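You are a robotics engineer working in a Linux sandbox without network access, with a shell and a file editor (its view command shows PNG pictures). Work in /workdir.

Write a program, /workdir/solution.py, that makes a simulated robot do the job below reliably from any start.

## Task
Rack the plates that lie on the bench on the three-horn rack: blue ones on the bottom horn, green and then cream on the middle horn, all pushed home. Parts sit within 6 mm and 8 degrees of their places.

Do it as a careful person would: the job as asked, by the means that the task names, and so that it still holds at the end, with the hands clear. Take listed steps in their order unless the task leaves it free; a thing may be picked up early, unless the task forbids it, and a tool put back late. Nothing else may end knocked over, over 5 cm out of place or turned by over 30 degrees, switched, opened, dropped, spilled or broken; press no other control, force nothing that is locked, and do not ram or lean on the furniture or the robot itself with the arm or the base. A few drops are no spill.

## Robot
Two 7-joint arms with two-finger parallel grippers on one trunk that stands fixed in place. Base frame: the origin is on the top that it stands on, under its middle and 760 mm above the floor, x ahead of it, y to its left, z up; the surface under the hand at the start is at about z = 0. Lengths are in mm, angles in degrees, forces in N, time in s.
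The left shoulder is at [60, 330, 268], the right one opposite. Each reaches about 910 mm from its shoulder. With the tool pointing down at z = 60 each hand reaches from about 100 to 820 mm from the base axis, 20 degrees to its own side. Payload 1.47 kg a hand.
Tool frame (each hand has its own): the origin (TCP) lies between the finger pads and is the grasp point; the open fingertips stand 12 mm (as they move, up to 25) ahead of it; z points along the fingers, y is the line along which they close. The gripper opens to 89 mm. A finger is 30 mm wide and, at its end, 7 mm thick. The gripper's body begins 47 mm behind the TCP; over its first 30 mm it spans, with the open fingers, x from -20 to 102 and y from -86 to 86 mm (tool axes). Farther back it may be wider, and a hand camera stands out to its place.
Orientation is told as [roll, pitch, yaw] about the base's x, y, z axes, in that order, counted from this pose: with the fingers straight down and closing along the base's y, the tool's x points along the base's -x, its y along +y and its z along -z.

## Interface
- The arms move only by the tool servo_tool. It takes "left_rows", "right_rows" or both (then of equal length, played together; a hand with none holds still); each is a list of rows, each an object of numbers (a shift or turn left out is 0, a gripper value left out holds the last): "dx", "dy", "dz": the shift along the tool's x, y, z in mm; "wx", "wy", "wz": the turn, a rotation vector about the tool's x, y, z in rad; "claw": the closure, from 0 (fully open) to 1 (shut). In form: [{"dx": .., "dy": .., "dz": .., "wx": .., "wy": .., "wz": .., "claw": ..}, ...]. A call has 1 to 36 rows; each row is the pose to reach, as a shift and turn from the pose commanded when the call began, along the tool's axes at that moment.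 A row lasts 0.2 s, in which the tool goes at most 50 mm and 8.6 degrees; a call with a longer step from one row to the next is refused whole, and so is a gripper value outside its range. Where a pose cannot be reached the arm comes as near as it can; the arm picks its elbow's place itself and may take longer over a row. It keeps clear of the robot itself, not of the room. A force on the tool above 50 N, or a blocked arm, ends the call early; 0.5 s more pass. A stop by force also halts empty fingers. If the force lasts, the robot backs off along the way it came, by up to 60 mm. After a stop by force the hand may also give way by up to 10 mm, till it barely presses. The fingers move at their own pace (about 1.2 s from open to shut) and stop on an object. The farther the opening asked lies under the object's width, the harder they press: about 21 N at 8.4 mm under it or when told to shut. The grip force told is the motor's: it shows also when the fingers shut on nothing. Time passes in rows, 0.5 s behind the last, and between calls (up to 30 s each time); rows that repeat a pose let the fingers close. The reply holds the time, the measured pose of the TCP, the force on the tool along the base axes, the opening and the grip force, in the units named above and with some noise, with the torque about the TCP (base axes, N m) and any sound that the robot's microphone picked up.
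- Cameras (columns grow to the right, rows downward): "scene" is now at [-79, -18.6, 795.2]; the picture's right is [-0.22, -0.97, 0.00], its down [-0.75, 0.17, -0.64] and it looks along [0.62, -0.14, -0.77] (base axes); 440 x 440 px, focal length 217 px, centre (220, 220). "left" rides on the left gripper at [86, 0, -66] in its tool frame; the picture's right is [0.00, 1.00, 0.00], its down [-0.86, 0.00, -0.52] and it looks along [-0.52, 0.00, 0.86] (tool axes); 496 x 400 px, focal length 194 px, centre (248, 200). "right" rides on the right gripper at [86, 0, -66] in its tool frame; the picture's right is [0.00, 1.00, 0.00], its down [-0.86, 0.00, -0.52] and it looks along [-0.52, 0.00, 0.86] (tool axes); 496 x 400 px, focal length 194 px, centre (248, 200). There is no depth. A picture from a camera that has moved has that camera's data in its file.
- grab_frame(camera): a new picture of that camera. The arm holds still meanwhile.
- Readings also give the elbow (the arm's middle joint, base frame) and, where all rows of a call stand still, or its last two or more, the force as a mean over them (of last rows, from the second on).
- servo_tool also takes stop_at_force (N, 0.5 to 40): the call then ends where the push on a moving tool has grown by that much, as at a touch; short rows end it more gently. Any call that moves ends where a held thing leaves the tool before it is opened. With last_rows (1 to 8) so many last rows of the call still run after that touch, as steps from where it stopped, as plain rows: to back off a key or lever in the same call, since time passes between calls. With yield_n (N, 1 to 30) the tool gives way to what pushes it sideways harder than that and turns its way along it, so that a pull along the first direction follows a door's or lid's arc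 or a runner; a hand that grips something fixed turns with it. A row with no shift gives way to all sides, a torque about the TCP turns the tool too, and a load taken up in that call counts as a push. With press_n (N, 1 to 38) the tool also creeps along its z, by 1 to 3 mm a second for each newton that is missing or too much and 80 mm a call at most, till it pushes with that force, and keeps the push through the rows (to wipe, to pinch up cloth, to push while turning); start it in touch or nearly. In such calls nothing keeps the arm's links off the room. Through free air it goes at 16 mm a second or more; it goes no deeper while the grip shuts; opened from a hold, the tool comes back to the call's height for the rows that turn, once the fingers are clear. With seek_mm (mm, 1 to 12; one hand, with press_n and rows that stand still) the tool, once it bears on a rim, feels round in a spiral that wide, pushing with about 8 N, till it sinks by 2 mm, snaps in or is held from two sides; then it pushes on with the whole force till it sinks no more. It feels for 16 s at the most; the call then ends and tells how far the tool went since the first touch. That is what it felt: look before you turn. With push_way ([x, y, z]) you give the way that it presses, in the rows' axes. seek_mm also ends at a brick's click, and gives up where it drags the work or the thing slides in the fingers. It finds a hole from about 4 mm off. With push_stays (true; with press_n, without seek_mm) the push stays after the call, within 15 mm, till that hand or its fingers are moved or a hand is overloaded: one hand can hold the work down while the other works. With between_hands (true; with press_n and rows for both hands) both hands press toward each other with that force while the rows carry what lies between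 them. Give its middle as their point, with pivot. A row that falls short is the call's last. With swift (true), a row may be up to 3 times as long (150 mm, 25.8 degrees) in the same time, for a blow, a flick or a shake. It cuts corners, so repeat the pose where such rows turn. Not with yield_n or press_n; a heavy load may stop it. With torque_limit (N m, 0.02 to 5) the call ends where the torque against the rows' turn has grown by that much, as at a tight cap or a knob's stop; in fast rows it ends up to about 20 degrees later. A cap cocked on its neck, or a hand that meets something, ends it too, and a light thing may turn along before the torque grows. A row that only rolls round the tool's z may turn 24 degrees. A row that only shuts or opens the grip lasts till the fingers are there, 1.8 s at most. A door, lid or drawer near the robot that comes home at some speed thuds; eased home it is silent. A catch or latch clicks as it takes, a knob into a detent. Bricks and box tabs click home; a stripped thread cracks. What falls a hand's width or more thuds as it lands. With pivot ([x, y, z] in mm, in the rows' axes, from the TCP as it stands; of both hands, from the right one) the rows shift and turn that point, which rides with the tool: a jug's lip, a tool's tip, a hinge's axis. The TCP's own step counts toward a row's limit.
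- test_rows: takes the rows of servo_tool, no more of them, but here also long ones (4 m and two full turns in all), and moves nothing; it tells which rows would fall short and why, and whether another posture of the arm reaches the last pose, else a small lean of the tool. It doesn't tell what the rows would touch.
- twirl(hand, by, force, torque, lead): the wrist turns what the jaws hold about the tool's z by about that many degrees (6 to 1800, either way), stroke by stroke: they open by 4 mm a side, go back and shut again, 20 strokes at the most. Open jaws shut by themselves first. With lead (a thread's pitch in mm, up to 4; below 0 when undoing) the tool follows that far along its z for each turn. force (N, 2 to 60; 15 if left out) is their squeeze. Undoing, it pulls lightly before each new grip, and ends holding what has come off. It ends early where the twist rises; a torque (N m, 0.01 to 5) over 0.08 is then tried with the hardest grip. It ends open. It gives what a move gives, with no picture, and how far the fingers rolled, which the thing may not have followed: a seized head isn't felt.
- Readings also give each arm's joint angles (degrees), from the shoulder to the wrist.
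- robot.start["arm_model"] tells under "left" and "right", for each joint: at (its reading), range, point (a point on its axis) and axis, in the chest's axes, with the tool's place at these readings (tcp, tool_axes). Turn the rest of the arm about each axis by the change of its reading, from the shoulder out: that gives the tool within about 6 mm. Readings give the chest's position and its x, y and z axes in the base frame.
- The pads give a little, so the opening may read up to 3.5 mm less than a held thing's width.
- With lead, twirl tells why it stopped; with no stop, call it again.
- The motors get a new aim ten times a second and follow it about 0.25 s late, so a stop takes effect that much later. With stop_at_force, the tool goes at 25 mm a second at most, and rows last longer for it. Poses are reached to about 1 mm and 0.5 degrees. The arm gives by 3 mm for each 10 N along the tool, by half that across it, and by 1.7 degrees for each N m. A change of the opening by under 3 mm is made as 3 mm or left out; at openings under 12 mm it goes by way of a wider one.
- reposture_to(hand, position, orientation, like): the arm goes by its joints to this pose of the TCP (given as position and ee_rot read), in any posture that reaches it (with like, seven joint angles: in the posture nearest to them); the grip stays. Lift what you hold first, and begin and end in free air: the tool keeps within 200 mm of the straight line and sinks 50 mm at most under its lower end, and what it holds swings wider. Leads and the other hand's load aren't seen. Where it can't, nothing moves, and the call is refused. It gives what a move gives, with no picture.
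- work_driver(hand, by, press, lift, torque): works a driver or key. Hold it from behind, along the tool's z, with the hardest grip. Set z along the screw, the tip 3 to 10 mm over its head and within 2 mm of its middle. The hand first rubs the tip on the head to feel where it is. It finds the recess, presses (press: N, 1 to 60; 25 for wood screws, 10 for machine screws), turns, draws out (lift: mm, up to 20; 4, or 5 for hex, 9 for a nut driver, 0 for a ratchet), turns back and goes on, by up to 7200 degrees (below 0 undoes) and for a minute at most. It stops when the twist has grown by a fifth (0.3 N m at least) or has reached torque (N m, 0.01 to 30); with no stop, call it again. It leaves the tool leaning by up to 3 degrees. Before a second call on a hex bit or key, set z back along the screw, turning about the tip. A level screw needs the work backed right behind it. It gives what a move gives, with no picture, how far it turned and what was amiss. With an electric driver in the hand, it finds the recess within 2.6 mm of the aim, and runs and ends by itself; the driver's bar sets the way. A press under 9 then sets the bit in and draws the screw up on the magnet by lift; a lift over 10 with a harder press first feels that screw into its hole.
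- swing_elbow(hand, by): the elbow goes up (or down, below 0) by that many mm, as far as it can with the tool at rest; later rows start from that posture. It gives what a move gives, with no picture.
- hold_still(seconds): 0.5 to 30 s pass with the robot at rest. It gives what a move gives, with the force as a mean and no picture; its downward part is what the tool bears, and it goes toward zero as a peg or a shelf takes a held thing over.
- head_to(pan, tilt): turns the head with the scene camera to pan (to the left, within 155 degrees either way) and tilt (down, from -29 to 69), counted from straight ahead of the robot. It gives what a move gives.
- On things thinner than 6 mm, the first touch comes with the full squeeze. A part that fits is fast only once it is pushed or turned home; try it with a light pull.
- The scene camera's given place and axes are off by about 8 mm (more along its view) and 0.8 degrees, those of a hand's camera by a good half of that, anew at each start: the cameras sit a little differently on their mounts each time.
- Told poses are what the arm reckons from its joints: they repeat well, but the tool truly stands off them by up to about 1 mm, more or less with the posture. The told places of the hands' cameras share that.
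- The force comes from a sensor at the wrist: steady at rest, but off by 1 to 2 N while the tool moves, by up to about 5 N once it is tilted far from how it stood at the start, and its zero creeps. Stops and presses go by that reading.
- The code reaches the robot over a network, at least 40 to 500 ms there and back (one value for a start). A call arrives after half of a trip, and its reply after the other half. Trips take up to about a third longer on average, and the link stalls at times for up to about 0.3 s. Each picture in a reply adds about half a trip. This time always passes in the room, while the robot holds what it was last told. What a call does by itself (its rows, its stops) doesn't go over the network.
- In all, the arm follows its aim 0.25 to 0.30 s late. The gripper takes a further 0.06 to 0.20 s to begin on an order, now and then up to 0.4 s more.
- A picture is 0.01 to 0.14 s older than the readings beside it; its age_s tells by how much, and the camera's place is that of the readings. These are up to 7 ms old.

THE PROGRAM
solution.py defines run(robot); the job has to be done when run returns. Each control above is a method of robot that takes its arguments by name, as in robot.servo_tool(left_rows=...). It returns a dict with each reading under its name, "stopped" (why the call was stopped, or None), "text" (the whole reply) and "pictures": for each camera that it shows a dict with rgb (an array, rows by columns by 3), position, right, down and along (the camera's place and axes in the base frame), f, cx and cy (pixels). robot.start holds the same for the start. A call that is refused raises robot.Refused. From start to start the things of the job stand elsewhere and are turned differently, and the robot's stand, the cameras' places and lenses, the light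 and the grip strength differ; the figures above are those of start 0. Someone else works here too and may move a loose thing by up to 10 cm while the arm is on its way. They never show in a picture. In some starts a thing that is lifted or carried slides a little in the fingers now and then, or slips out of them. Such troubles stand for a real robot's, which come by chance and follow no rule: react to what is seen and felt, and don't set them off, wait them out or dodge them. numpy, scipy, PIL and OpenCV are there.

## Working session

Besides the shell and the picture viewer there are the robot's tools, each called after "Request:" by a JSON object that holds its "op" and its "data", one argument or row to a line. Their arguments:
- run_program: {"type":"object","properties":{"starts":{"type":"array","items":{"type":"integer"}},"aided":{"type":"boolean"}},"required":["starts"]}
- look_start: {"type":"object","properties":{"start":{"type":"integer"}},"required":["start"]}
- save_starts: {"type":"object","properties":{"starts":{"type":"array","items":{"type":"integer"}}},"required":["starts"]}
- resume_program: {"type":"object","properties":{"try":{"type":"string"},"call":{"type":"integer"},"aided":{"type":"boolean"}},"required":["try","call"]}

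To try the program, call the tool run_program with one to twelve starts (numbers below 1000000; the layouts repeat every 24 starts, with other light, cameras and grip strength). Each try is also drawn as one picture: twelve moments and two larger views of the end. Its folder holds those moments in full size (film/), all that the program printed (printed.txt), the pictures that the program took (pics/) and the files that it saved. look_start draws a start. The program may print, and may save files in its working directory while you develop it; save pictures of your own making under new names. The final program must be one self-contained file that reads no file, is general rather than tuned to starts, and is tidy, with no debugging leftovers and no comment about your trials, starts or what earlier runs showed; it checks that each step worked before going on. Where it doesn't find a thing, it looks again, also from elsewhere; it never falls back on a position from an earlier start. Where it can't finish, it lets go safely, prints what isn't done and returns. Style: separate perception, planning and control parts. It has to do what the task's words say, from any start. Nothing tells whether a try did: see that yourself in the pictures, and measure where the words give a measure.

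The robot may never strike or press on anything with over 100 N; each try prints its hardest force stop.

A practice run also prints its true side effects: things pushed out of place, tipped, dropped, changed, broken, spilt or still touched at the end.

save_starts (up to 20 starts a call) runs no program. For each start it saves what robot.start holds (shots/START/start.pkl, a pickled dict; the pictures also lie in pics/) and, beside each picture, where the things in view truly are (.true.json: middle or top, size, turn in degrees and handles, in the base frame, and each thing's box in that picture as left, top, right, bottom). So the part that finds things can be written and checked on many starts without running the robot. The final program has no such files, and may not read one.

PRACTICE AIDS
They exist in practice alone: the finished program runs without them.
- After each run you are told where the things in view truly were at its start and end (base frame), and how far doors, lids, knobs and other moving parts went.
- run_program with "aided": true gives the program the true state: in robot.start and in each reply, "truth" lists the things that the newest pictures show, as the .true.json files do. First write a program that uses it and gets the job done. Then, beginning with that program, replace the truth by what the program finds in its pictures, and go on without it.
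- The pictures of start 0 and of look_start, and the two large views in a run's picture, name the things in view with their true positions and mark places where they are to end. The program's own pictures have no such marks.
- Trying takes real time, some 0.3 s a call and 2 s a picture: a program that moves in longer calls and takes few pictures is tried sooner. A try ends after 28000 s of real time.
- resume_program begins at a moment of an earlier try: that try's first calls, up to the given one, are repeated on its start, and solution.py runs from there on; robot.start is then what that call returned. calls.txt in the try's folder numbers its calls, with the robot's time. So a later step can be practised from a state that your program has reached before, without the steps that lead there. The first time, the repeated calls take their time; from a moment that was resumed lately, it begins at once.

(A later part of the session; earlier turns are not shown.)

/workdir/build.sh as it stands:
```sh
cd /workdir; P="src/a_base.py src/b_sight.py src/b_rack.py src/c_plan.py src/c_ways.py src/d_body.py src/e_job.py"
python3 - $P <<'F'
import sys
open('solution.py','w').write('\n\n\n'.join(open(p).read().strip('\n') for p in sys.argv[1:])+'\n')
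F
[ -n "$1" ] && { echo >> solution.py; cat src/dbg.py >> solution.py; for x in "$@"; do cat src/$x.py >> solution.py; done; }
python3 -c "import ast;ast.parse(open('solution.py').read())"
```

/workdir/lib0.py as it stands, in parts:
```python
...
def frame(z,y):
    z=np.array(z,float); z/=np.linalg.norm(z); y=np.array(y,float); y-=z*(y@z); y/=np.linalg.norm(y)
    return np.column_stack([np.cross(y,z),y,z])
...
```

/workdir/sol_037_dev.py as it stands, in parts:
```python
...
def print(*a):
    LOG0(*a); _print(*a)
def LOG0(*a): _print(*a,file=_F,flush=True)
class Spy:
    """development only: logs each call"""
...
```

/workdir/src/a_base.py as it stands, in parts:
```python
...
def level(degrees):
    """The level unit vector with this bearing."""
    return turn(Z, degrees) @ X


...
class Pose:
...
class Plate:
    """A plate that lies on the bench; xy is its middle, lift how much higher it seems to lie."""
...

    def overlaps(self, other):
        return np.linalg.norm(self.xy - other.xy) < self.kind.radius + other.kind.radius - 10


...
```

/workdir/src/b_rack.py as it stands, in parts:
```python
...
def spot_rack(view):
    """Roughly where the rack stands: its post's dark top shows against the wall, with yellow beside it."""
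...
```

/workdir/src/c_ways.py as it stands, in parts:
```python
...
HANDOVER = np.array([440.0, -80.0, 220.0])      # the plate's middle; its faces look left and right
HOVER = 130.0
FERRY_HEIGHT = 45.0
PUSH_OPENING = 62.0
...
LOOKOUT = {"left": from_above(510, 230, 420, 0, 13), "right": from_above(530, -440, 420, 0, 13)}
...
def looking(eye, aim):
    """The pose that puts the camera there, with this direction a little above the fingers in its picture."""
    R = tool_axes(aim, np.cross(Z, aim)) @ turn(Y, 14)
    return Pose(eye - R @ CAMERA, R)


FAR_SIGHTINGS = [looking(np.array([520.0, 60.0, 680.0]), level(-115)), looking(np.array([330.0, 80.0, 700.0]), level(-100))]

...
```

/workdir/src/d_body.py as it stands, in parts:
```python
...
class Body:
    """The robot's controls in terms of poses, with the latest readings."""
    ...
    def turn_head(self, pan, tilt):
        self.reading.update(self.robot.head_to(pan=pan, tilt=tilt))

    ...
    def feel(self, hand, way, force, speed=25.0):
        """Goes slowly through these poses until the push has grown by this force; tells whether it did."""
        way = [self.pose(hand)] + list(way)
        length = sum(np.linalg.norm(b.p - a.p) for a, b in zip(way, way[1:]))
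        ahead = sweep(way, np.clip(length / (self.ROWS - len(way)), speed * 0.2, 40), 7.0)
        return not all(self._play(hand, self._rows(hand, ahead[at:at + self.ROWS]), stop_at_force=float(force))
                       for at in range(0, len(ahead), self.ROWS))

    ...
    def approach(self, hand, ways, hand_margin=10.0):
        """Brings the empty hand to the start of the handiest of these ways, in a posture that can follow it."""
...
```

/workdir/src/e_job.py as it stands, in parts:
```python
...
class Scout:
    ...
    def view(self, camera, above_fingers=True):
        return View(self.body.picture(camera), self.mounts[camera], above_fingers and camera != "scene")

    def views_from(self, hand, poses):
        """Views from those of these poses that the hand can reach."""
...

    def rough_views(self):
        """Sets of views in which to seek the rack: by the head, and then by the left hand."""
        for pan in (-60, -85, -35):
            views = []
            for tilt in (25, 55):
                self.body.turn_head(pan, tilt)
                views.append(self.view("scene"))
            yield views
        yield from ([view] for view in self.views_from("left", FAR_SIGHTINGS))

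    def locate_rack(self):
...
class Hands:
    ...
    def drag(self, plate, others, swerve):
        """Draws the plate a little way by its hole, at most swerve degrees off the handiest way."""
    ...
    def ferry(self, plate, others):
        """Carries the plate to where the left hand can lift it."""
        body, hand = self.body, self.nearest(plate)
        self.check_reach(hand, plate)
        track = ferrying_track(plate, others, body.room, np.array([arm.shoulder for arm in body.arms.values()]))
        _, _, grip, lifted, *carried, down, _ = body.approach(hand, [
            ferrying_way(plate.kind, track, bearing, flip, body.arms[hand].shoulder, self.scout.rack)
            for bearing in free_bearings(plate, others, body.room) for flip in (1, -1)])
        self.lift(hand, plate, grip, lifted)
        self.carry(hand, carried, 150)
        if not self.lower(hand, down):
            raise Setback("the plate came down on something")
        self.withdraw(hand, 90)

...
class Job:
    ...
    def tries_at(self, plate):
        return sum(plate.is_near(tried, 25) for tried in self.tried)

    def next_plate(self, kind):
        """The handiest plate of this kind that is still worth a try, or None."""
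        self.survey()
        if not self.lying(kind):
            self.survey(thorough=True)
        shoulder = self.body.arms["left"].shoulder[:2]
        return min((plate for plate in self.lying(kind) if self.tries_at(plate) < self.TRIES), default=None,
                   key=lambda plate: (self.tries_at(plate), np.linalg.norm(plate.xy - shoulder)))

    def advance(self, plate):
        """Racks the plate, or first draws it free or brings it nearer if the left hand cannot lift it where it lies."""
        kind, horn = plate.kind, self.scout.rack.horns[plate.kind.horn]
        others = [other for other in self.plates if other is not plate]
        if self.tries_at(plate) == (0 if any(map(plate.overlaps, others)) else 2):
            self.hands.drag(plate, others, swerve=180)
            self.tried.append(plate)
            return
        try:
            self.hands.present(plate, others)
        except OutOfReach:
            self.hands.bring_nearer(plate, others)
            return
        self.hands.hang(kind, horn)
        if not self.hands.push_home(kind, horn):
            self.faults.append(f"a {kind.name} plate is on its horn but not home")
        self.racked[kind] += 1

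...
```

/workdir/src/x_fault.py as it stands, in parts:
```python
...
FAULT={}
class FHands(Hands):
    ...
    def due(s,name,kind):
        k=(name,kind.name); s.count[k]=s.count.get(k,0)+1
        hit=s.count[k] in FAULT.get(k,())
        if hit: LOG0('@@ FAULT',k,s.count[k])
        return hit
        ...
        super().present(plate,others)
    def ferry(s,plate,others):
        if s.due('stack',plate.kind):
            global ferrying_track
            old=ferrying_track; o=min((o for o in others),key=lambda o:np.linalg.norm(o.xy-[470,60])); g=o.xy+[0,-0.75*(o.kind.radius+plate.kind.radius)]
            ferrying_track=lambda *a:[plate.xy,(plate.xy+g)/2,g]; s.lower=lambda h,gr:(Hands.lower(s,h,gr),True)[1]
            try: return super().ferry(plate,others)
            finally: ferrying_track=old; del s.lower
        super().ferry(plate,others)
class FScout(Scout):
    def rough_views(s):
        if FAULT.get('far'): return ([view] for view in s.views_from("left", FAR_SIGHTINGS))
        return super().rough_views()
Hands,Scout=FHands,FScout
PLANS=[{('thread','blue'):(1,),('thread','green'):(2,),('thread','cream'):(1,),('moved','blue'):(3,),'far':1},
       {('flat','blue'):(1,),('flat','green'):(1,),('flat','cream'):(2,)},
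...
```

Request:
{"op": "run_program", "data": {
  "starts": [1012,1035,1026,1038,1028,1010,14,21],
  "aided": true
}}

```text
start 1012: the program ran to its end; ended at 5 s after 4 calls; force stops 0; side effects: none; picture: runs/039_start1012/film.png
truly, at the start (base frame, mm): two-kilo weight plate middle [472.0, -39.0, 10.0], turned 85.0 degrees; two-kilo weight plate middle [448.0, -513.0, 10.0], turned 90.0 degrees; two-kilo weight plate middle [452.0, -276.0, 10.0], turned 84.0 degrees; one-kilo weight plate middle [461.0, 203.0, 8.0], turned 123.0 degrees; one-kilo weight plate middle [702.0, 209.0, 8.0], turned 82.0 degrees; one-kilo weight plate middle [682.0, -182.0, 8.0], turned 98.0 degrees; one-kilo weight plate middle [678.0, -554.0, 8.0], turned 86.0 degrees; half-kilo weight plate middle [493.0, -703.0, 6.0], turned 98.0 degrees; half-kilo weight plate middle [712.0, 5.0, 6.0], turned 94.0 degrees; half-kilo weight plate middle [668.0, -366.0, 6.0], turned 86.0 degrees; half-kilo weight plate middle [681.0, -728.0, 6.0], turned 92.0 degrees; one-and-a-half-kilo weight plate middle [248.0, -600.0, 601.0], turned 95.0 degrees; one-and-a-half-kilo weight plate middle [229.0, -600.0, 600.0], turned 92.0 degrees
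truly, at the end (base frame, mm): two-kilo weight plate middle [472.0, -39.0, 10.0], turned 85.0 degrees; two-kilo weight plate middle [448.0, -513.0, 10.0], turned 90.0 degrees; two-kilo weight plate middle [452.0, -276.0, 10.0], turned 84.0 degrees; one-kilo weight plate middle [461.0, 203.0, 8.0], turned 123.0 degrees; one-kilo weight plate middle [702.0, 209.0, 8.0], turned 82.0 degrees; one-kilo weight plate middle [682.0, -182.0, 8.0], turned 98.0 degrees; one-kilo weight plate middle [678.0, -554.0, 8.0], turned 86.0 degrees; half-kilo weight plate middle [493.0, -703.0, 6.0], turned 98.0 degrees; half-kilo weight plate middle [712.0, 5.0, 6.0], turned 94.0 degrees; half-kilo weight plate middle [668.0, -366.0, 6.0], turned 86.0 degrees; half-kilo weight plate middle [681.0, -728.0, 6.0], turned 92.0 degrees; one-and-a-half-kilo weight plate middle [248.0, -600.0, 601.0], turned 95.0 degrees; one-and-a-half-kilo weight plate middle [229.0, -600.0, 600.0], turned 92.0 degrees
0 [ 372. -586.    0.] (array([ 380.7, -605. ,    0. ]), np.float64(-0.1))

start 1035: the program ran to its end; ended at 4 s after 4 calls; force stops 0; side effects: none; picture: runs/039_start1035/film.png
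truly, at the start (base frame, mm): two-kilo weight plate middle [469.0, -39.0, 10.0], turned 93.0 degrees; two-kilo weight plate middle [486.0, -487.0, 10.0], turned 93.0 degrees; two-kilo weight plate middle [478.0, -261.0, 10.0], turned 94.0 degrees; one-kilo weight plate middle [451.0, 198.0, 8.0], turned 93.0 degrees; one-kilo weight plate middle [671.0, 187.0, 8.0], turned 100.0 degrees; one-kilo weight plate middle [684.0, -176.0, 8.0], turned 86.0 degrees; one-kilo weight plate middle [690.0, -534.0, 8.0], turned 94.0 degrees; half-kilo weight plate middle [480.0, -689.0, 6.0], turned 69.0 degrees; half-kilo weight plate middle [682.0, 4.0, 6.0], turned 89.0 degrees; half-kilo weight plate middle [693.0, -348.0, 6.0], turned 92.0 degrees; half-kilo weight plate middle [683.0, -720.0, 6.0], turned 78.0 degrees; one-and-a-half-kilo weight plate middle [248.0, -600.0, 601.0], turned 95.0 degrees; one-and-a-half-kilo weight plate middle [229.0, -600.0, 600.0], turned 92.0 degrees
truly, at the end (base frame, mm): two-kilo weight plate middle [469.0, -39.0, 10.0], turned 93.0 degrees; two-kilo weight plate middle [486.0, -487.0, 10.0], turned 93.0 degrees; two-kilo weight plate middle [478.0, -261.0, 10.0], turned 94.0 degrees; one-kilo weight plate middle [451.0, 198.0, 8.0], turned 93.0 degrees; one-kilo weight plate middle [671.0, 187.0, 8.0], turned 100.0 degrees; one-kilo weight plate middle [684.0, -176.0, 8.0], turned 86.0 degrees; one-kilo weight plate middle [690.0, -534.0, 8.0], turned 94.0 degrees; half-kilo weight plate middle [480.0, -689.0, 6.0], turned 69.0 degrees; half-kilo weight plate middle [682.0, 4.0, 6.0], turned 89.0 degrees; half-kilo weight plate middle [693.0, -348.0, 6.0], turned 92.0 degrees; half-kilo weight plate middle [683.0, -720.0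, 6.0], turned 78.0 degrees; one-and-a-half-kilo weight plate middle [248.0, -600.0, 601.0], turned 95.0 degrees; one-and-a-half-kilo weight plate middle [229.0, -600.0, 600.0], turned 92.0 degrees
0 [ 378. -610.    0.] (array([ 378.5, -606.4,    0. ]), np.float64(-0.0))

start 1026: the program ran to its end; ended at 3 s after 4 calls; force stops 0; side effects: none; picture: runs/039_start1026/film.png
truly, at the start (base frame, mm): two-kilo weight plate middle [480.0, -47.0, 10.0], turned 89.0 degrees; two-kilo weight plate middle [479.0, -500.0, 10.0], turned 85.0 degrees; two-kilo weight plate middle [475.0, -272.0, 10.0], turned 81.0 degrees; one-kilo weight plate middle [482.0, 178.0, 8.0], turned 98.0 degrees; one-kilo weight plate middle [692.0, 161.0, 8.0], turned 88.0 degrees; one-kilo weight plate middle [691.0, -179.0, 8.0], turned 85.0 degrees; one-kilo weight plate middle [694.0, -538.0, 8.0], turned 85.0 degrees; half-kilo weight plate middle [498.0, -701.0, 6.0], turned 99.0 degrees; half-kilo weight plate middle [690.0, -5.0, 6.0], turned 90.0 degrees; half-kilo weight plate middle [674.0, -366.0, 6.0], turned 91.0 degrees; half-kilo weight plate middle [700.0, -717.0, 6.0], turned 81.0 degrees; one-and-a-half-kilo weight plate middle [248.0, -600.0, 601.0], turned 95.0 degrees; one-and-a-half-kilo weight plate middle [229.0, -600.0, 600.0], turned 92.0 degrees
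truly, at the end (base frame, mm): two-kilo weight plate middle [480.0, -47.0, 10.0], turned 89.0 degrees; two-kilo weight plate middle [479.0, -500.0, 10.0], turned 85.0 degrees; two-kilo weight plate middle [475.0, -272.0, 10.0], turned 81.0 degrees; one-kilo weight plate middle [482.0, 178.0, 8.0], turned 98.0 degrees; one-kilo weight plate middle [692.0, 161.0, 8.0], turned 88.0 degrees; one-kilo weight plate middle [691.0, -179.0, 8.0], turned 85.0 degrees; one-kilo weight plate middle [694.0, -538.0, 8.0], turned 85.0 degrees; half-kilo weight plate middle [498.0, -701.0, 6.0], turned 99.0 degrees; half-kilo weight plate middle [690.0, -5.0, 6.0], turned 90.0 degrees; half-kilo weight plate middle [674.0, -366.0, 6.0], turned 91.0 degrees; half-kilo weight plate middle [700.0, -717.0, 6.0], turned 81.0 degrees; one-and-a-half-kilo weight plate middle [248.0, -600.0, 601.0], turned 95.0 degrees; one-and-a-half-kilo weight plate middle [229.0, -600.0, 600.0], turned 92.0 degrees
0 [ 372. -610.    0.] (array([ 375.1, -613.7,    0. ]), np.float64(-0.2))

start 1038: the program ran to its end; ended at 4 s after 4 calls; force stops 0; side effects: none; picture: runs/039_start1038/film.png
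truly, at the start (base frame, mm): two-kilo weight plate middle [457.0, -33.0, 10.0], turned 86.0 degrees; two-kilo weight plate middle [456.0, -492.0, 10.0], turned 101.0 degrees; two-kilo weight plate middle [464.0, -260.0, 10.0], turned 86.0 degrees; one-kilo weight plate middle [473.0, 195.0, 8.0], turned 60.0 degrees; one-kilo weight plate middle [699.0, 181.0, 8.0], turned 94.0 degrees; one-kilo weight plate middle [681.0, -183.0, 8.0], turned 91.0 degrees; one-kilo weight plate middle [702.0, -531.0, 8.0], turned 91.0 degrees; half-kilo weight plate middle [471.0, -704.0, 6.0], turned 94.0 degrees; half-kilo weight plate middle [680.0, -10.0, 6.0], turned 97.0 degrees; half-kilo weight plate middle [713.0, -355.0, 6.0], turned 90.0 degrees; half-kilo weight plate middle [708.0, -723.0, 6.0], turned 88.0 degrees; one-and-a-half-kilo weight plate middle [248.0, -600.0, 601.0], turned 95.0 degrees; one-and-a-half-kilo weight plate middle [230.0, -600.0, 600.0], turned 92.0 degrees
truly, at the end (base frame, mm): two-kilo weight plate middle [457.0, -33.0, 10.0], turned 86.0 degrees; two-kilo weight plate middle [456.0, -492.0, 10.0], turned 101.0 degrees; two-kilo weight plate middle [464.0, -260.0, 10.0], turned 86.0 degrees; one-kilo weight plate middle [473.0, 195.0, 8.0], turned 60.0 degrees; one-kilo weight plate middle [699.0, 181.0, 8.0], turned 94.0 degrees; one-kilo weight plate middle [681.0, -183.0, 8.0], turned 91.0 degrees; one-kilo weight plate middle [702.0, -531.0, 8.0], turned 91.0 degrees; half-kilo weight plate middle [471.0, -704.0, 6.0], turned 94.0 degrees; half-kilo weight plate middle [680.0, -10.0, 6.0], turned 97.0 degrees; half-kilo weight plate middle [713.0, -355.0, 6.0], turned 90.0 degrees; half-kilo weight plate middle [708.0, -723.0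, 6.0], turned 88.0 degrees; one-and-a-half-kilo weight plate middle [248.0, -600.0, 601.0], turned 95.0 degrees; one-and-a-half-kilo weight plate middle [230.0, -600.0, 600.0], turned 92.0 degrees
0 [ 378. -598.    0.] (array([ 383.7, -609. ,    0. ]), np.float64(-0.1))

start 1028: the program ran to its end; ended at 4 s after 4 calls; force stops 0; side effects: none; picture: runs/039_start1028/film.png
truly, at the start (base frame, mm): two-kilo weight plate middle [453.0, -40.0, 10.0], turned 88.0 degrees; two-kilo weight plate middle [458.0, -490.0, 10.0], turned 98.0 degrees; two-kilo weight plate middle [470.0, -265.0, 10.0], turned 90.0 degrees; one-kilo weight plate middle [464.0, 203.0, 8.0], turned 89.0 degrees; one-kilo weight plate middle [697.0, 173.0, 8.0], turned 78.0 degrees; one-kilo weight plate middle [708.0, -172.0, 8.0], turned 92.0 degrees; one-kilo weight plate middle [687.0, -539.0, 8.0], turned 92.0 degrees; half-kilo weight plate middle [509.0, -692.0, 6.0], turned 101.0 degrees; half-kilo weight plate middle [683.0, -7.0, 6.0], turned 89.0 degrees; half-kilo weight plate middle [657.0, -365.0, 6.0], turned 83.0 degrees; half-kilo weight plate middle [719.0, -741.0, 6.0], turned 88.0 degrees; one-and-a-half-kilo weight plate middle [248.0, -600.0, 601.0], turned 95.0 degrees; one-and-a-half-kilo weight plate middle [229.0, -600.0, 600.0], turned 92.0 degrees
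truly, at the end (base frame, mm): two-kilo weight plate middle [453.0, -40.0, 10.0], turned 88.0 degrees; two-kilo weight plate middle [458.0, -490.0, 10.0], turned 98.0 degrees; two-kilo weight plate middle [470.0, -265.0, 10.0], turned 90.0 degrees; one-kilo weight plate middle [464.0, 203.0, 8.0], turned 89.0 degrees; one-kilo weight plate middle [697.0, 173.0, 8.0], turned 78.0 degrees; one-kilo weight plate middle [708.0, -172.0, 8.0], turned 92.0 degrees; one-kilo weight plate middle [687.0, -539.0, 8.0], turned 92.0 degrees; half-kilo weight plate middle [509.0, -692.0, 6.0], turned 101.0 degrees; half-kilo weight plate middle [683.0, -7.0, 6.0], turned 89.0 degrees; half-kilo weight plate middle [657.0, -365.0, 6.0], turned 83.0 degrees; half-kilo weight plate middle [719.0, -741.0, 6.0], turned 88.0 degrees; one-and-a-half-kilo weight plate middle [248.0, -600.0, 601.0], turned 95.0 degrees; one-and-a-half-kilo weight plate middle [229.0, -600.0, 600.0], turned 92.0 degrees
0 [ 354. -586.    0.] (array([ 377.5, -609. ,    0. ]), np.float64(-0.2))

start 1010: the program ran to its end; ended at 3 s after 4 calls; force stops 0; side effects: none; picture: runs/039_start1010/film.png
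truly, at the start (base frame, mm): two-kilo weight plate middle [475.0, -36.0, 10.0], turned 95.0 degrees; two-kilo weight plate middle [469.0, -501.0, 10.0], turned 98.0 degrees; two-kilo weight plate middle [467.0, -275.0, 10.0], turned 90.0 degrees; one-kilo weight plate middle [479.0, 187.0, 8.0], turned 106.0 degrees; one-kilo weight plate middle [685.0, 186.0, 8.0], turned 97.0 degrees; one-kilo weight plate middle [692.0, -182.0, 8.0], turned 83.0 degrees; one-kilo weight plate middle [701.0, -539.0, 8.0], turned 94.0 degrees; half-kilo weight plate middle [478.0, -701.0, 6.0], turned 91.0 degrees; half-kilo weight plate middle [673.0, 1.0, 6.0], turned 94.0 degrees; half-kilo weight plate middle [683.0, -364.0, 6.0], turned 90.0 degrees; half-kilo weight plate middle [667.0, -709.0, 6.0], turned 90.0 degrees; one-and-a-half-kilo weight plate middle [248.0, -600.0, 601.0], turned 95.0 degrees; one-and-a-half-kilo weight plate middle [230.0, -600.0, 600.0], turned 92.0 degrees
truly, at the end (base frame, mm): two-kilo weight plate middle [475.0, -36.0, 10.0], turned 95.0 degrees; two-kilo weight plate middle [469.0, -501.0, 10.0], turned 98.0 degrees; two-kilo weight plate middle [467.0, -275.0, 10.0], turned 90.0 degrees; one-kilo weight plate middle [479.0, 187.0, 8.0], turned 106.0 degrees; one-kilo weight plate middle [685.0, 186.0, 8.0], turned 97.0 degrees; one-kilo weight plate middle [692.0, -182.0, 8.0], turned 83.0 degrees; one-kilo weight plate middle [701.0, -539.0, 8.0], turned 94.0 degrees; half-kilo weight plate middle [478.0, -701.0, 6.0], turned 91.0 degrees; half-kilo weight plate middle [673.0, 1.0, 6.0], turned 94.0 degrees; half-kilo weight plate middle [683.0, -364.0, 6.0], turned 90.0 degrees; half-kilo weight plate middle [667.0, -709.0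, 6.0], turned 90.0 degrees; one-and-a-half-kilo weight plate middle [248.0, -600.0, 601.0], turned 95.0 degrees; one-and-a-half-kilo weight plate middle [230.0, -600.0, 600.0], turned 92.0 degrees
0 [ 366. -598.    0.] (array([ 380. , -607.8,    0. ]), np.float64(-0.1))

start 14: the program ran to its end; ended at 5 s after 4 calls; force stops 0; side effects: none; picture: runs/039_start14/film.png
truly, at the start (base frame, mm): two-kilo weight plate middle [452.0, -37.0, 10.0], turned 94.0 degrees; two-kilo weight plate middle [467.0, -495.0, 10.0], turned 105.0 degrees; two-kilo weight plate middle [476.0, -259.0, 10.0], turned 95.0 degrees; one-kilo weight plate middle [462.0, 201.0, 8.0], turned 83.0 degrees; one-kilo weight plate middle [651.0, 177.0, 8.0], turned 89.0 degrees; one-kilo weight plate middle [690.0, -186.0, 8.0], turned 99.0 degrees; one-kilo weight plate middle [704.0, -551.0, 8.0], turned 87.0 degrees; half-kilo weight plate middle [489.0, -709.0, 6.0], turned 91.0 degrees; half-kilo weight plate middle [672.0, -4.0, 6.0], turned 88.0 degrees; half-kilo weight plate middle [681.0, -374.0, 6.0], turned 86.0 degrees; half-kilo weight plate middle [682.0, -756.0, 6.0], turned 90.0 degrees; five-kilo weight plate middle [233.0, -600.0, 145.0], turned 92.0 degrees
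truly, at the end (base frame, mm): two-kilo weight plate middle [452.0, -37.0, 10.0], turned 94.0 degrees; two-kilo weight plate middle [467.0, -495.0, 10.0], turned 105.0 degrees; two-kilo weight plate middle [476.0, -259.0, 10.0], turned 95.0 degrees; one-kilo weight plate middle [462.0, 201.0, 8.0], turned 83.0 degrees; one-kilo weight plate middle [651.0, 177.0, 8.0], turned 89.0 degrees; one-kilo weight plate middle [690.0, -186.0, 8.0], turned 99.0 degrees; one-kilo weight plate middle [704.0, -551.0, 8.0], turned 87.0 degrees; half-kilo weight plate middle [489.0, -709.0, 6.0], turned 91.0 degrees; half-kilo weight plate middle [672.0, -4.0, 6.0], turned 88.0 degrees; half-kilo weight plate middle [681.0, -374.0, 6.0], turned 86.0 degrees; half-kilo weight plate middle [682.0, -756.0, 6.0], turned 90.0 degrees; one-and-a-half-kilo weight plate middle [248.0, -600.0, 601.0], turned 95.0 degrees; one-and-a-half-kilo weight plate middle [229.0, -600.0, 600.0], turned 92.0 degrees; five-kilo weight plate middle [233.0, -600.0, 145.0], turned 92.0 degrees
0 [ 372. -586.    0.] (array([ 374.1, -606.8,    0. ]), np.float64(0.1))

start 21: the program ran to its end; ended at 5 s after 4 calls; force stops 0; side effects: none; picture: runs/039_start21/film.png
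truly, at the start (base frame, mm): two-kilo weight plate middle [488.0, -36.0, 10.0], turned 89.0 degrees; two-kilo weight plate middle [476.0, -494.0, 10.0], turned 90.0 degrees; two-kilo weight plate middle [464.0, -266.0, 10.0], turned 88.0 degrees; one-kilo weight plate middle [481.0, 189.0, 8.0], turned 108.0 degrees; one-kilo weight plate middle [679.0, 165.0, 8.0], turned 90.0 degrees; one-kilo weight plate middle [693.0, -193.0, 8.0], turned 95.0 degrees; one-kilo weight plate middle [689.0, -534.0, 8.0], turned 95.0 degrees; half-kilo weight plate middle [501.0, -680.0, 6.0], turned 86.0 degrees; half-kilo weight plate middle [716.0, -17.0, 6.0], turned 94.0 degrees; half-kilo weight plate middle [690.0, -365.0, 6.0], turned 90.0 degrees; half-kilo weight plate middle [699.0, -718.0, 6.0], turned 104.0 degrees; one-and-a-half-kilo weight plate middle [248.0, -600.0, 601.0], turned 95.0 degrees; five-kilo weight plate middle [234.0, -600.0, 145.0], turned 92.0 degrees
truly, at the end (base frame, mm): two-kilo weight plate middle [488.0, -36.0, 10.0], turned 89.0 degrees; two-kilo weight plate middle [476.0, -494.0, 10.0], turned 90.0 degrees; two-kilo weight plate middle [464.0, -266.0, 10.0], turned 88.0 degrees; one-kilo weight plate middle [481.0, 189.0, 8.0], turned 108.0 degrees; one-kilo weight plate middle [679.0, 165.0, 8.0], turned 90.0 degrees; one-kilo weight plate middle [693.0, -193.0, 8.0], turned 95.0 degrees; one-kilo weight plate middle [689.0, -534.0, 8.0], turned 95.0 degrees; half-kilo weight plate middle [501.0, -680.0, 6.0], turned 86.0 degrees; half-kilo weight plate middle [716.0, -17.0, 6.0], turned 94.0 degrees; half-kilo weight plate middle [690.0, -365.0, 6.0], turned 90.0 degrees; half-kilo weight plate middle [699.0, -718.0, 6.0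], turned 104.0 degrees; one-and-a-half-kilo weight plate middle [248.0, -600.0, 601.0], turned 95.0 degrees; one-and-a-half-kilo weight plate middle [230.0, -600.0, 600.0], turned 92.0 degrees; five-kilo weight plate middle [234.0, -600.0, 145.0], turned 92.0 degrees
0 [ 372. -574.    0.] (array([ 388.2, -605.3,    0. ]), np.float64(-0.2))
```

```bash
cd /workdir && python3 -c "
import cv2,numpy as np,glob
ims=[cv2.imread(sorted(glob.glob(f'runs/039_start{s}/pics/*_scene.png'))[1]) for s in (1012,1035,1038,21,14,1010)]
cv2.imwrite('/tmp/a.png',np.vstack([np.hstack(ims[:3]),np.hstack(ims[3:])]))"
```

```text
(no output)
```

View /tmp/a.png

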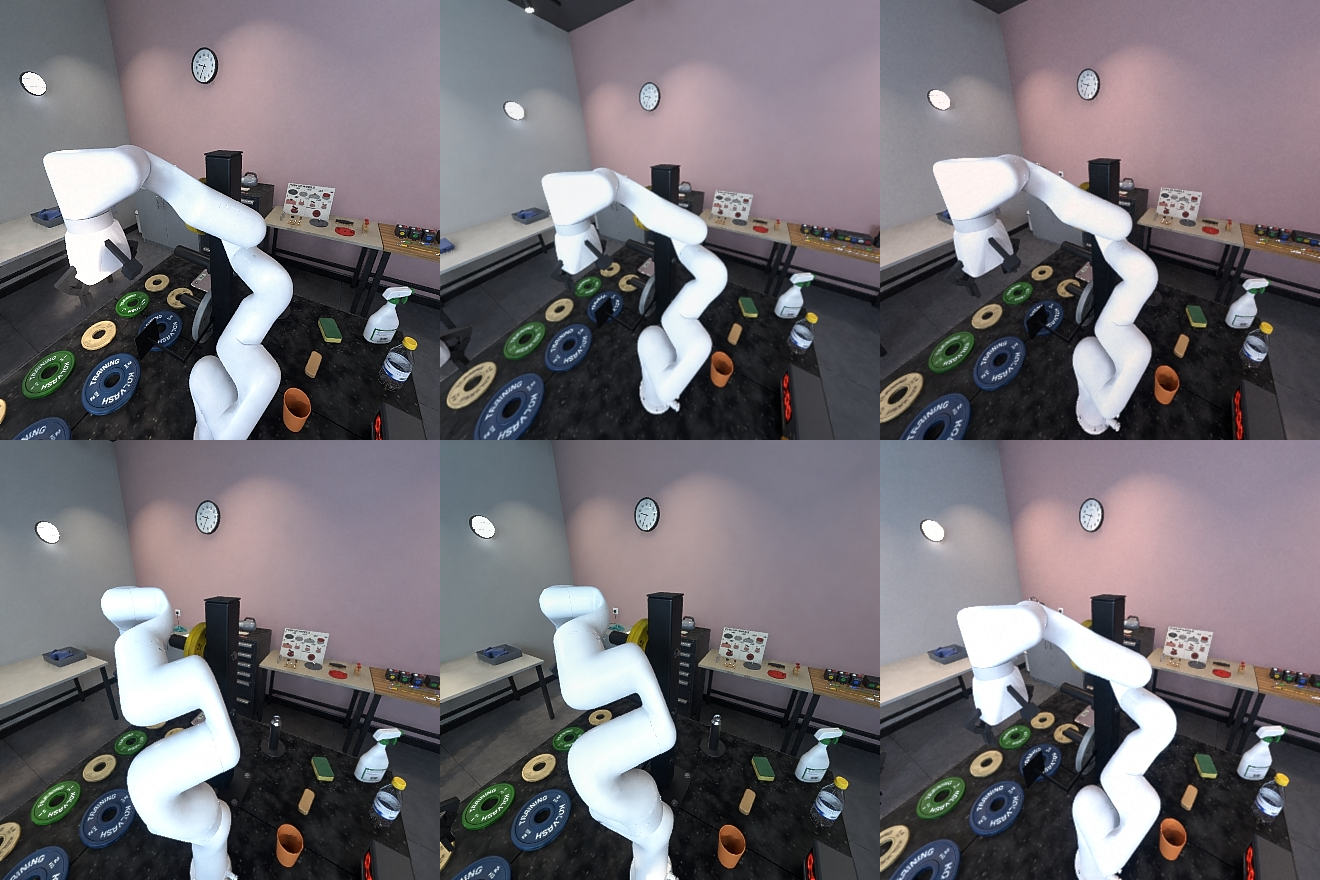

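```bash
cd /workdir && cp -r src src_v3 && python3 - <<'E'
import re
def sub(f,a,b):
    s=open(f).read(); assert s.count(a)==1,(f,a,s.count(a)); open(f,'w').write(s.replace(a,b))
sub('src/e_job.py','''    def rough_views(self):
        """Sets of views in which to seek the rack: by the head, and then by the left hand."""
        for pan in (-60, -85, -35):
            views = []
            for tilt in (25, 55):
                self.body.turn_head(pan, tilt)
                views.append(self.view("scene"))
            yield views
        yield from ([view] for view in self.views_from("left", FAR_SIGHTINGS))
''','''    def head_views(self, pan):
        views = []
        for tilt in (25, 55):
            self.body.turn_head(pan, tilt)
            views.append(self.view("scene"))
        return views

    def stand_aside(self):
        """Takes the arms out of the cameras' way. The right hand feels its way, and stays if it may be behind the rack."""
        self.body.approach("left", [[LOOKOUT["left"]]])
        now = self.body.pose("right")
        if now.p[1] > LOOKOUT["right"].p[1] - 100:
            self.body.feel("right", [Pose(ASIDE, now.R)], 6)

    def rough_views(self):
        """Sets of views in which to seek the rack: by the head, and then by the left hand."""
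        yield self.head_views(-60)
        self.stand_aside()
        yield from map(self.head_views, (-60, -85, -35))
        for pose in FAR_SIGHTINGS:
            yield from ([view] for view in self.views_from("left", [pose]))
''')
sub('src/c_ways.py','''HOVER = 130.0
''','''ASIDE = np.array([430.0, -230.0, 270.0])        # where the right hand hides nothing of the rack's top
HOVER = 130.0
''')
sub('src/c_ways.py','''FAR_SIGHTINGS = [looking(np.array([520.0, 60.0, 680.0]), level(-115)), looking(np.array([330.0, 80.0, 700.0]), level(-100))]''',
'''FAR_SIGHTINGS = [looking(np.array([330.0, 80.0, 700.0]), level(-100)), looking(np.array([420.0, -40.0, 660.0]), level(-105))]''')
sub('src/a_base.py','''    def overlaps(self, other):
        return np.linalg.norm(self.xy - other.xy) < self.kind.radius + other.kind.radius - 10
''','''    def gap_to(self, other):
        return np.linalg.norm(self.xy - other.xy) - self.kind.radius - other.kind.radius
''')
sub('src/e_job.py','''        if self.tries_at(plate) == (0 if any(map(plate.overlaps, others)) else 2):
''','''        overlaps = any(plate.gap_to(other) < -10 for other in others)
        if self.tries_at(plate) == (0 if overlaps else 2):
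''')
sub('src/e_job.py','''        """Carries the plate to where the left hand can lift it."""
''','''        """Carries the plate to where the left hand can lift it, or first makes room there."""
''')
sub('src/e_job.py','''        _, _, grip, lifted, *carried, down, _ = body.approach(hand, [
''','''        landed = Plate(plate.kind, track[-1])
        for blocker in (other for other in others if landed.gap_to(other) < 3):
            return self.drag(blocker, [landed, plate, *(other for other in others if other is not blocker)], swerve=180)
        _, _, grip, lifted, *carried, down, _ = body.approach(hand, [
''')
sub('src/e_job.py','''key=lambda plate: (self.tries_at(plate), np.linalg''','''key=lambda plate: (self.tries_at(plate) // 2, np.linalg''')
sub('src/x_fault.py','''class FScout(Scout):
    def rough_views(s):
        if FAULT.get('far'): return ([view] for view in s.views_from("left", FAR_SIGHTINGS))
        return super().rough_views()
Hands,Scout=FHands,FScout
''','''_find_rack=find_rack
def find_rack(views):
    r=_find_rack(views); LOG0('@@ find',len(views),r and r.frame.p)
    return None if FAULT.get('far') and len(views)>1 else r
Hands=FHands
''')
E
cat > src/x_loc.py <<'E'
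def run(robot):
    sc=Scout(Body(Spy(robot)))
    for k,views in enumerate(sc.rough_views()):
        r=spot_rack(views[0]); f=find_rack(views)
        print(k,r and r.frame.p,f and (f.frame.p,round(f.yaw,1)))
E
sh build.sh x_loc
```

```text
(no output)
```

Request:
{"op": "run_program", "data": {
  "starts": [1012,1023,16,20],
  "aided": true
}}

```text
start 1012: the program ran to its end; ended at 56 s after 29 calls; force stops 0; side effects: none; picture: runs/040_start1012/film.png
truly, at the start (base frame, mm): two-kilo weight plate middle [472.0, -39.0, 10.0], turned 85.0 degrees; two-kilo weight plate middle [448.0, -513.0, 10.0], turned 90.0 degrees; two-kilo weight plate middle [452.0, -276.0, 10.0], turned 84.0 degrees; one-kilo weight plate middle [461.0, 203.0, 8.0], turned 123.0 degrees; one-kilo weight plate middle [702.0, 209.0, 8.0], turned 82.0 degrees; one-kilo weight plate middle [682.0, -182.0, 8.0], turned 98.0 degrees; one-kilo weight plate middle [678.0, -554.0, 8.0], turned 86.0 degrees; half-kilo weight plate middle [493.0, -703.0, 6.0], turned 98.0 degrees; half-kilo weight plate middle [712.0, 5.0, 6.0], turned 94.0 degrees; half-kilo weight plate middle [668.0, -366.0, 6.0], turned 86.0 degrees; half-kilo weight plate middle [681.0, -728.0, 6.0], turned 92.0 degrees; one-and-a-half-kilo weight plate middle [248.0, -600.0, 601.0], turned 95.0 degrees; one-and-a-half-kilo weight plate middle [229.0, -600.0, 600.0], turned 92.0 degrees
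truly, at the end (base frame, mm): two-kilo weight plate middle [472.0, -39.0, 10.0], turned 85.0 degrees; two-kilo weight plate middle [448.0, -513.0, 10.0], turned 90.0 degrees; two-kilo weight plate middle [452.0, -276.0, 10.0], turned 84.0 degrees; one-kilo weight plate middle [461.0, 203.0, 8.0], turned 123.0 degrees; one-kilo weight plate middle [702.0, 209.0, 8.0], turned 82.0 degrees; one-kilo weight plate middle [682.0, -182.0, 8.0], turned 98.0 degrees; one-kilo weight plate middle [678.0, -554.0, 8.0], turned 86.0 degrees; half-kilo weight plate middle [493.0, -703.0, 6.0], turned 98.0 degrees; half-kilo weight plate middle [712.0, 5.0, 6.0], turned 94.0 degrees; half-kilo weight plate middle [668.0, -366.0, 6.0], turned 86.0 degrees; half-kilo weight plate middle [681.0, -728.0, 6.0], turned 92.0 degrees; five-kilo weight plate middle [233.0, -600.0, 145.0], turned 92.0 degrees
0 [ 372. -586.    0.] (array([ 380.7, -605. ,    0. ]), np.float64(-0.1))
1 [ 366. -574.    0.] (array([ 380.4, -606.8,    0. ]), np.float64(-0.1))
2 [ 366. -574.    0.] (array([ 382.6, -605.7,    0. ]), np.float64(0.2))
3 [ 384. -598.    0.] (array([ 379.7, -606.7,    0. ]), np.float64(-0.1))
4 [ 366. -658.    0.] (array([ 379.6, -602.1,    0. ]), np.float64(0.1))
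5 [ 372. -622.    0.] (array([ 377.7, -608.8,    0. ]), np.float64(0.5))

start 1023: the program ran to its end; ended at 47 s after 28 calls; force stops 0; side effects: none; picture: runs/040_start1023/film.png
truly, at the start (base frame, mm): two-kilo weight plate middle [467.0, -36.0, 10.0], turned 84.0 degrees; two-kilo weight plate middle [458.0, -509.0, 10.0], turned 89.0 degrees; two-kilo weight plate middle [488.0, -256.0, 10.0], turned 91.0 degrees; one-kilo weight plate middle [463.0, 205.0, 8.0], turned 95.0 degrees; one-kilo weight plate middle [658.0, 186.0, 8.0], turned 100.0 degrees; one-kilo weight plate middle [707.0, -195.0, 8.0], turned 89.0 degrees; one-kilo weight plate middle [705.0, -544.0, 8.0], turned 85.0 degrees; half-kilo weight plate middle [502.0, -692.0, 6.0], turned 88.0 degrees; half-kilo weight plate middle [709.0, -24.0, 6.0], turned 93.0 degrees; half-kilo weight plate middle [674.0, -367.0, 6.0], turned 87.0 degrees; half-kilo weight plate middle [669.0, -749.0, 6.0], turned 80.0 degrees; one-and-a-half-kilo weight plate middle [248.0, -600.0, 601.0], turned 95.0 degrees; five-kilo weight plate middle [234.0, -600.0, 145.0], turned 92.0 degrees
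truly, at the end (base frame, mm): two-kilo weight plate middle [467.0, -36.0, 10.0], turned 84.0 degrees; two-kilo weight plate middle [458.0, -509.0, 10.0], turned 89.0 degrees; two-kilo weight plate middle [488.0, -256.0, 10.0], turned 91.0 degrees; one-kilo weight plate middle [463.0, 205.0, 8.0], turned 95.0 degrees; one-kilo weight plate middle [658.0, 186.0, 8.0], turned 100.0 degrees; one-kilo weight plate middle [707.0, -195.0, 8.0], turned 89.0 degrees; one-kilo weight plate middle [705.0, -544.0, 8.0], turned 85.0 degrees; half-kilo weight plate middle [502.0, -692.0, 6.0], turned 88.0 degrees; half-kilo weight plate middle [709.0, -24.0, 6.0], turned 93.0 degrees; half-kilo weight plate middle [674.0, -367.0, 6.0], turned 87.0 degrees; half-kilo weight plate middle [669.0, -749.0, 6.0], turned 80.0 degrees; five-kilo weight plate middle [234.0, -600.0, 145.0], turned 92.0 degrees
0 [ 384. -598.    0.] (array([ 380.3, -606.8,    0. ]), np.float64(-0.1))
1 [ 384. -598.    0.] (array([ 380.5, -609.9,    0. ]), np.float64(-0.1))
2 [ 396. -610.    0.] (array([ 381.6, -607.3,    0. ]), np.float64(0.2))
3 [ 372. -586.    0.] (array([ 380. , -612.8,    0. ]), np.float64(-0.3))
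4 [ 378. -598.    0.] (array([ 376.8, -604.2,    0. ]), np.float64(0.1))
5 [ 384. -598.    0.] (array([ 376.1, -607. ,    0. ]), np.float64(0.2))

start 16: the program ran to its end; ended at 52 s after 28 calls; force stops 0; side effects: none; picture: runs/040_start16/film.png
truly, at the start (base frame, mm): two-kilo weight plate middle [410.0, -34.0, 10.0], turned 90.0 degrees; two-kilo weight plate middle [391.0, -495.0, 10.0], turned 92.0 degrees; two-kilo weight plate middle [410.0, -270.0, 10.0], turned 84.0 degrees; one-kilo weight plate middle [420.0, 201.0, 8.0], turned 91.0 degrees; one-kilo weight plate middle [608.0, 164.0, 8.0], turned 87.0 degrees; one-kilo weight plate middle [639.0, -190.0, 8.0], turned 94.0 degrees; one-kilo weight plate middle [611.0, -540.0, 8.0], turned 89.0 degrees; half-kilo weight plate middle [433.0, -710.0, 6.0], turned 89.0 degrees; half-kilo weight plate middle [654.0, -12.0, 6.0], turned 86.0 degrees; half-kilo weight plate middle [616.0, -364.0, 6.0], turned 84.0 degrees; half-kilo weight plate middle [639.0, -755.0, 6.0], turned 67.0 degrees; five-kilo weight plate middle [184.0, -600.0, 145.0], turned 92.0 degrees
truly, at the end (base frame, mm): two-kilo weight plate middle [410.0, -34.0, 10.0], turned 90.0 degrees; two-kilo weight plate middle [391.0, -495.0, 10.0], turned 92.0 degrees; two-kilo weight plate middle [410.0, -270.0, 10.0], turned 84.0 degrees; one-kilo weight plate middle [420.0, 201.0, 8.0], turned 91.0 degrees; one-kilo weight plate middle [608.0, 164.0, 8.0], turned 87.0 degrees; one-kilo weight plate middle [639.0, -190.0, 8.0], turned 94.0 degrees; one-kilo weight plate middle [611.0, -540.0, 8.0], turned 89.0 degrees; half-kilo weight plate middle [433.0, -710.0, 6.0], turned 89.0 degrees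; half-kilo weight plate middle [654.0, -12.0, 6.0], turned 86.0 degrees; half-kilo weight plate middle [616.0, -364.0, 6.0], turned 84.0 degrees; half-kilo weight plate middle [639.0, -755.0, 6.0], turned 67.0 degrees
0 [ 312. -574.    0.] (array([ 323.6, -610.7,    0. ]), np.float64(-0.8))
1 [ 324. -610.    0.] (array([ 325.3, -610.9,    0. ]), np.float64(-0.2))
2 [ 324. -598.    0.] (array([ 326.6, -607.5,    0. ]), np.float64(0.1))
3 [ 336. -622.    0.] (array([ 325.8, -612.9,    0. ]), np.float64(-0.5))
4 [ 312. -634.    0.] (array([ 326.1, -595.7,    0. ]), np.float64(0.3))
5 [ 318. -610.    0.] (array([ 327. , -595.8,    0. ]), np.float64(0.2))

start 20: the program ran to its end; ended at 39 s after 27 calls; force stops 0; side effects: none; picture: runs/040_start20/film.png
truly, at the start (base frame, mm): two-kilo weight plate middle [453.0, -40.0, 10.0], turned 88.0 degrees; two-kilo weight plate middle [458.0, -490.0, 10.0], turned 98.0 degrees; two-kilo weight plate middle [470.0, -265.0, 10.0], turned 90.0 degrees; one-kilo weight plate middle [464.0, 203.0, 8.0], turned 89.0 degrees; one-kilo weight plate middle [697.0, 173.0, 8.0], turned 78.0 degrees; one-kilo weight plate middle [708.0, -172.0, 8.0], turned 92.0 degrees; one-kilo weight plate middle [687.0, -539.0, 8.0], turned 92.0 degrees; half-kilo weight plate middle [509.0, -692.0, 6.0], turned 101.0 degrees; half-kilo weight plate middle [683.0, -7.0, 6.0], turned 89.0 degrees; half-kilo weight plate middle [657.0, -365.0, 6.0], turned 83.0 degrees; half-kilo weight plate middle [719.0, -741.0, 6.0], turned 88.0 degrees; one-and-a-half-kilo weight plate middle [248.0, -600.0, 601.0], turned 95.0 degrees; one-and-a-half-kilo weight plate middle [229.0, -600.0, 600.0], turned 92.0 degrees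; five-kilo weight plate middle [233.0, -600.0, 145.0], turned 92.0 degrees; loading pin middle [30.0, -875.0, 105.0], turned 110.0 degrees; check scale middle [390.0, -880.0, 9.0], turned 90.0 degrees
truly, at the end (base frame, mm): two-kilo weight plate middle [453.0, -40.0, 10.0], turned 88.0 degrees; two-kilo weight plate middle [458.0, -490.0, 10.0], turned 98.0 degrees; two-kilo weight plate middle [470.0, -265.0, 10.0], turned 90.0 degrees; one-kilo weight plate middle [464.0, 203.0, 8.0], turned 89.0 degrees; one-kilo weight plate middle [697.0, 173.0, 8.0], turned 78.0 degrees; one-kilo weight plate middle [708.0, -172.0, 8.0], turned 92.0 degrees; one-kilo weight plate middle [687.0, -539.0, 8.0], turned 92.0 degrees; half-kilo weight plate middle [509.0, -692.0, 6.0], turned 101.0 degrees; half-kilo weight plate middle [683.0, -7.0, 6.0], turned 89.0 degrees; half-kilo weight plate middle [657.0, -365.0, 6.0], turned 83.0 degrees; half-kilo weight plate middle [719.0, -741.0, 6.0], turned 88.0 degrees; one-and-a-half-kilo weight plate middle [248.0, -600.0, 601.0], turned 95.0 degrees; one-and-a-half-kilo weight plate middle [229.0, -600.0, 600.0], turned 92.0 degrees; five-kilo weight plate middle [233.0, -600.0, 145.0], turned 92.0 degrees; loading pin middle [30.0, -875.0, 105.0], turned 110.0 degrees; check scale middle [390.0, -880.0, 9.0], turned 90.0 degrees
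0 [ 390. -622.    0.] (array([ 380.7, -606.4,    0. ]), np.float64(-0.0))
1 [ 390. -622.    0.] (array([ 380.2, -606.3,    0. ]), np.float64(-0.1))
2 [ 390. -622.    0.] (array([ 381.6, -604.9,    0. ]), np.float64(0.1))
3 [ 384. -622.    0.] (array([ 379.9, -609. ,    0. ]), np.float64(-0.3))
4 [ 384. -562.    0.] (array([ 379.9, -593.5,    0. ]), np.float64(-0.0))
5 [ 390. -574.    0.] (array([ 379.7, -593.6,    0. ]), np.float64(0.1))
```

```bash
cd /workdir && python3 - <<'E'
s=open('src/x_fault.py').read()
s=s.replace('''    def ferry(s,plate,others):
        if s.due('stack',plate.kind):
            global ferrying_track
''','''    def ferry(s,plate,others):
        global ferrying_track
        if s.due('block',plate.kind):
            old=ferrying_track; o=min((o for o in others),key=lambda o:np.linalg.norm(o.xy-[470,160])); g=np.array([490.,40])
            ferrying_track=lambda *a:[o.xy,(o.xy+g)/2,g]
            try: return super().ferry(o,[x for x in others if x is not o]+[plate])
            finally: ferrying_track=old
        if s.due('stack',plate.kind):
''').replace('''            try: return super().ferry(plate,others)
            finally: ferrying_track=old; del s.lower''','''            try: return super().ferry(plate,[x for x in others if x is not o])
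            finally: ferrying_track=old; del s.lower''').replace("('moved','blue'):(3,),'far':1","('moved','blue'):(3,),('block','blue'):(1,),'far':1")
open('src/x_fault.py','w').write(s)
E
sh build.sh x_dev x_fault
```

```text
(no output)
```

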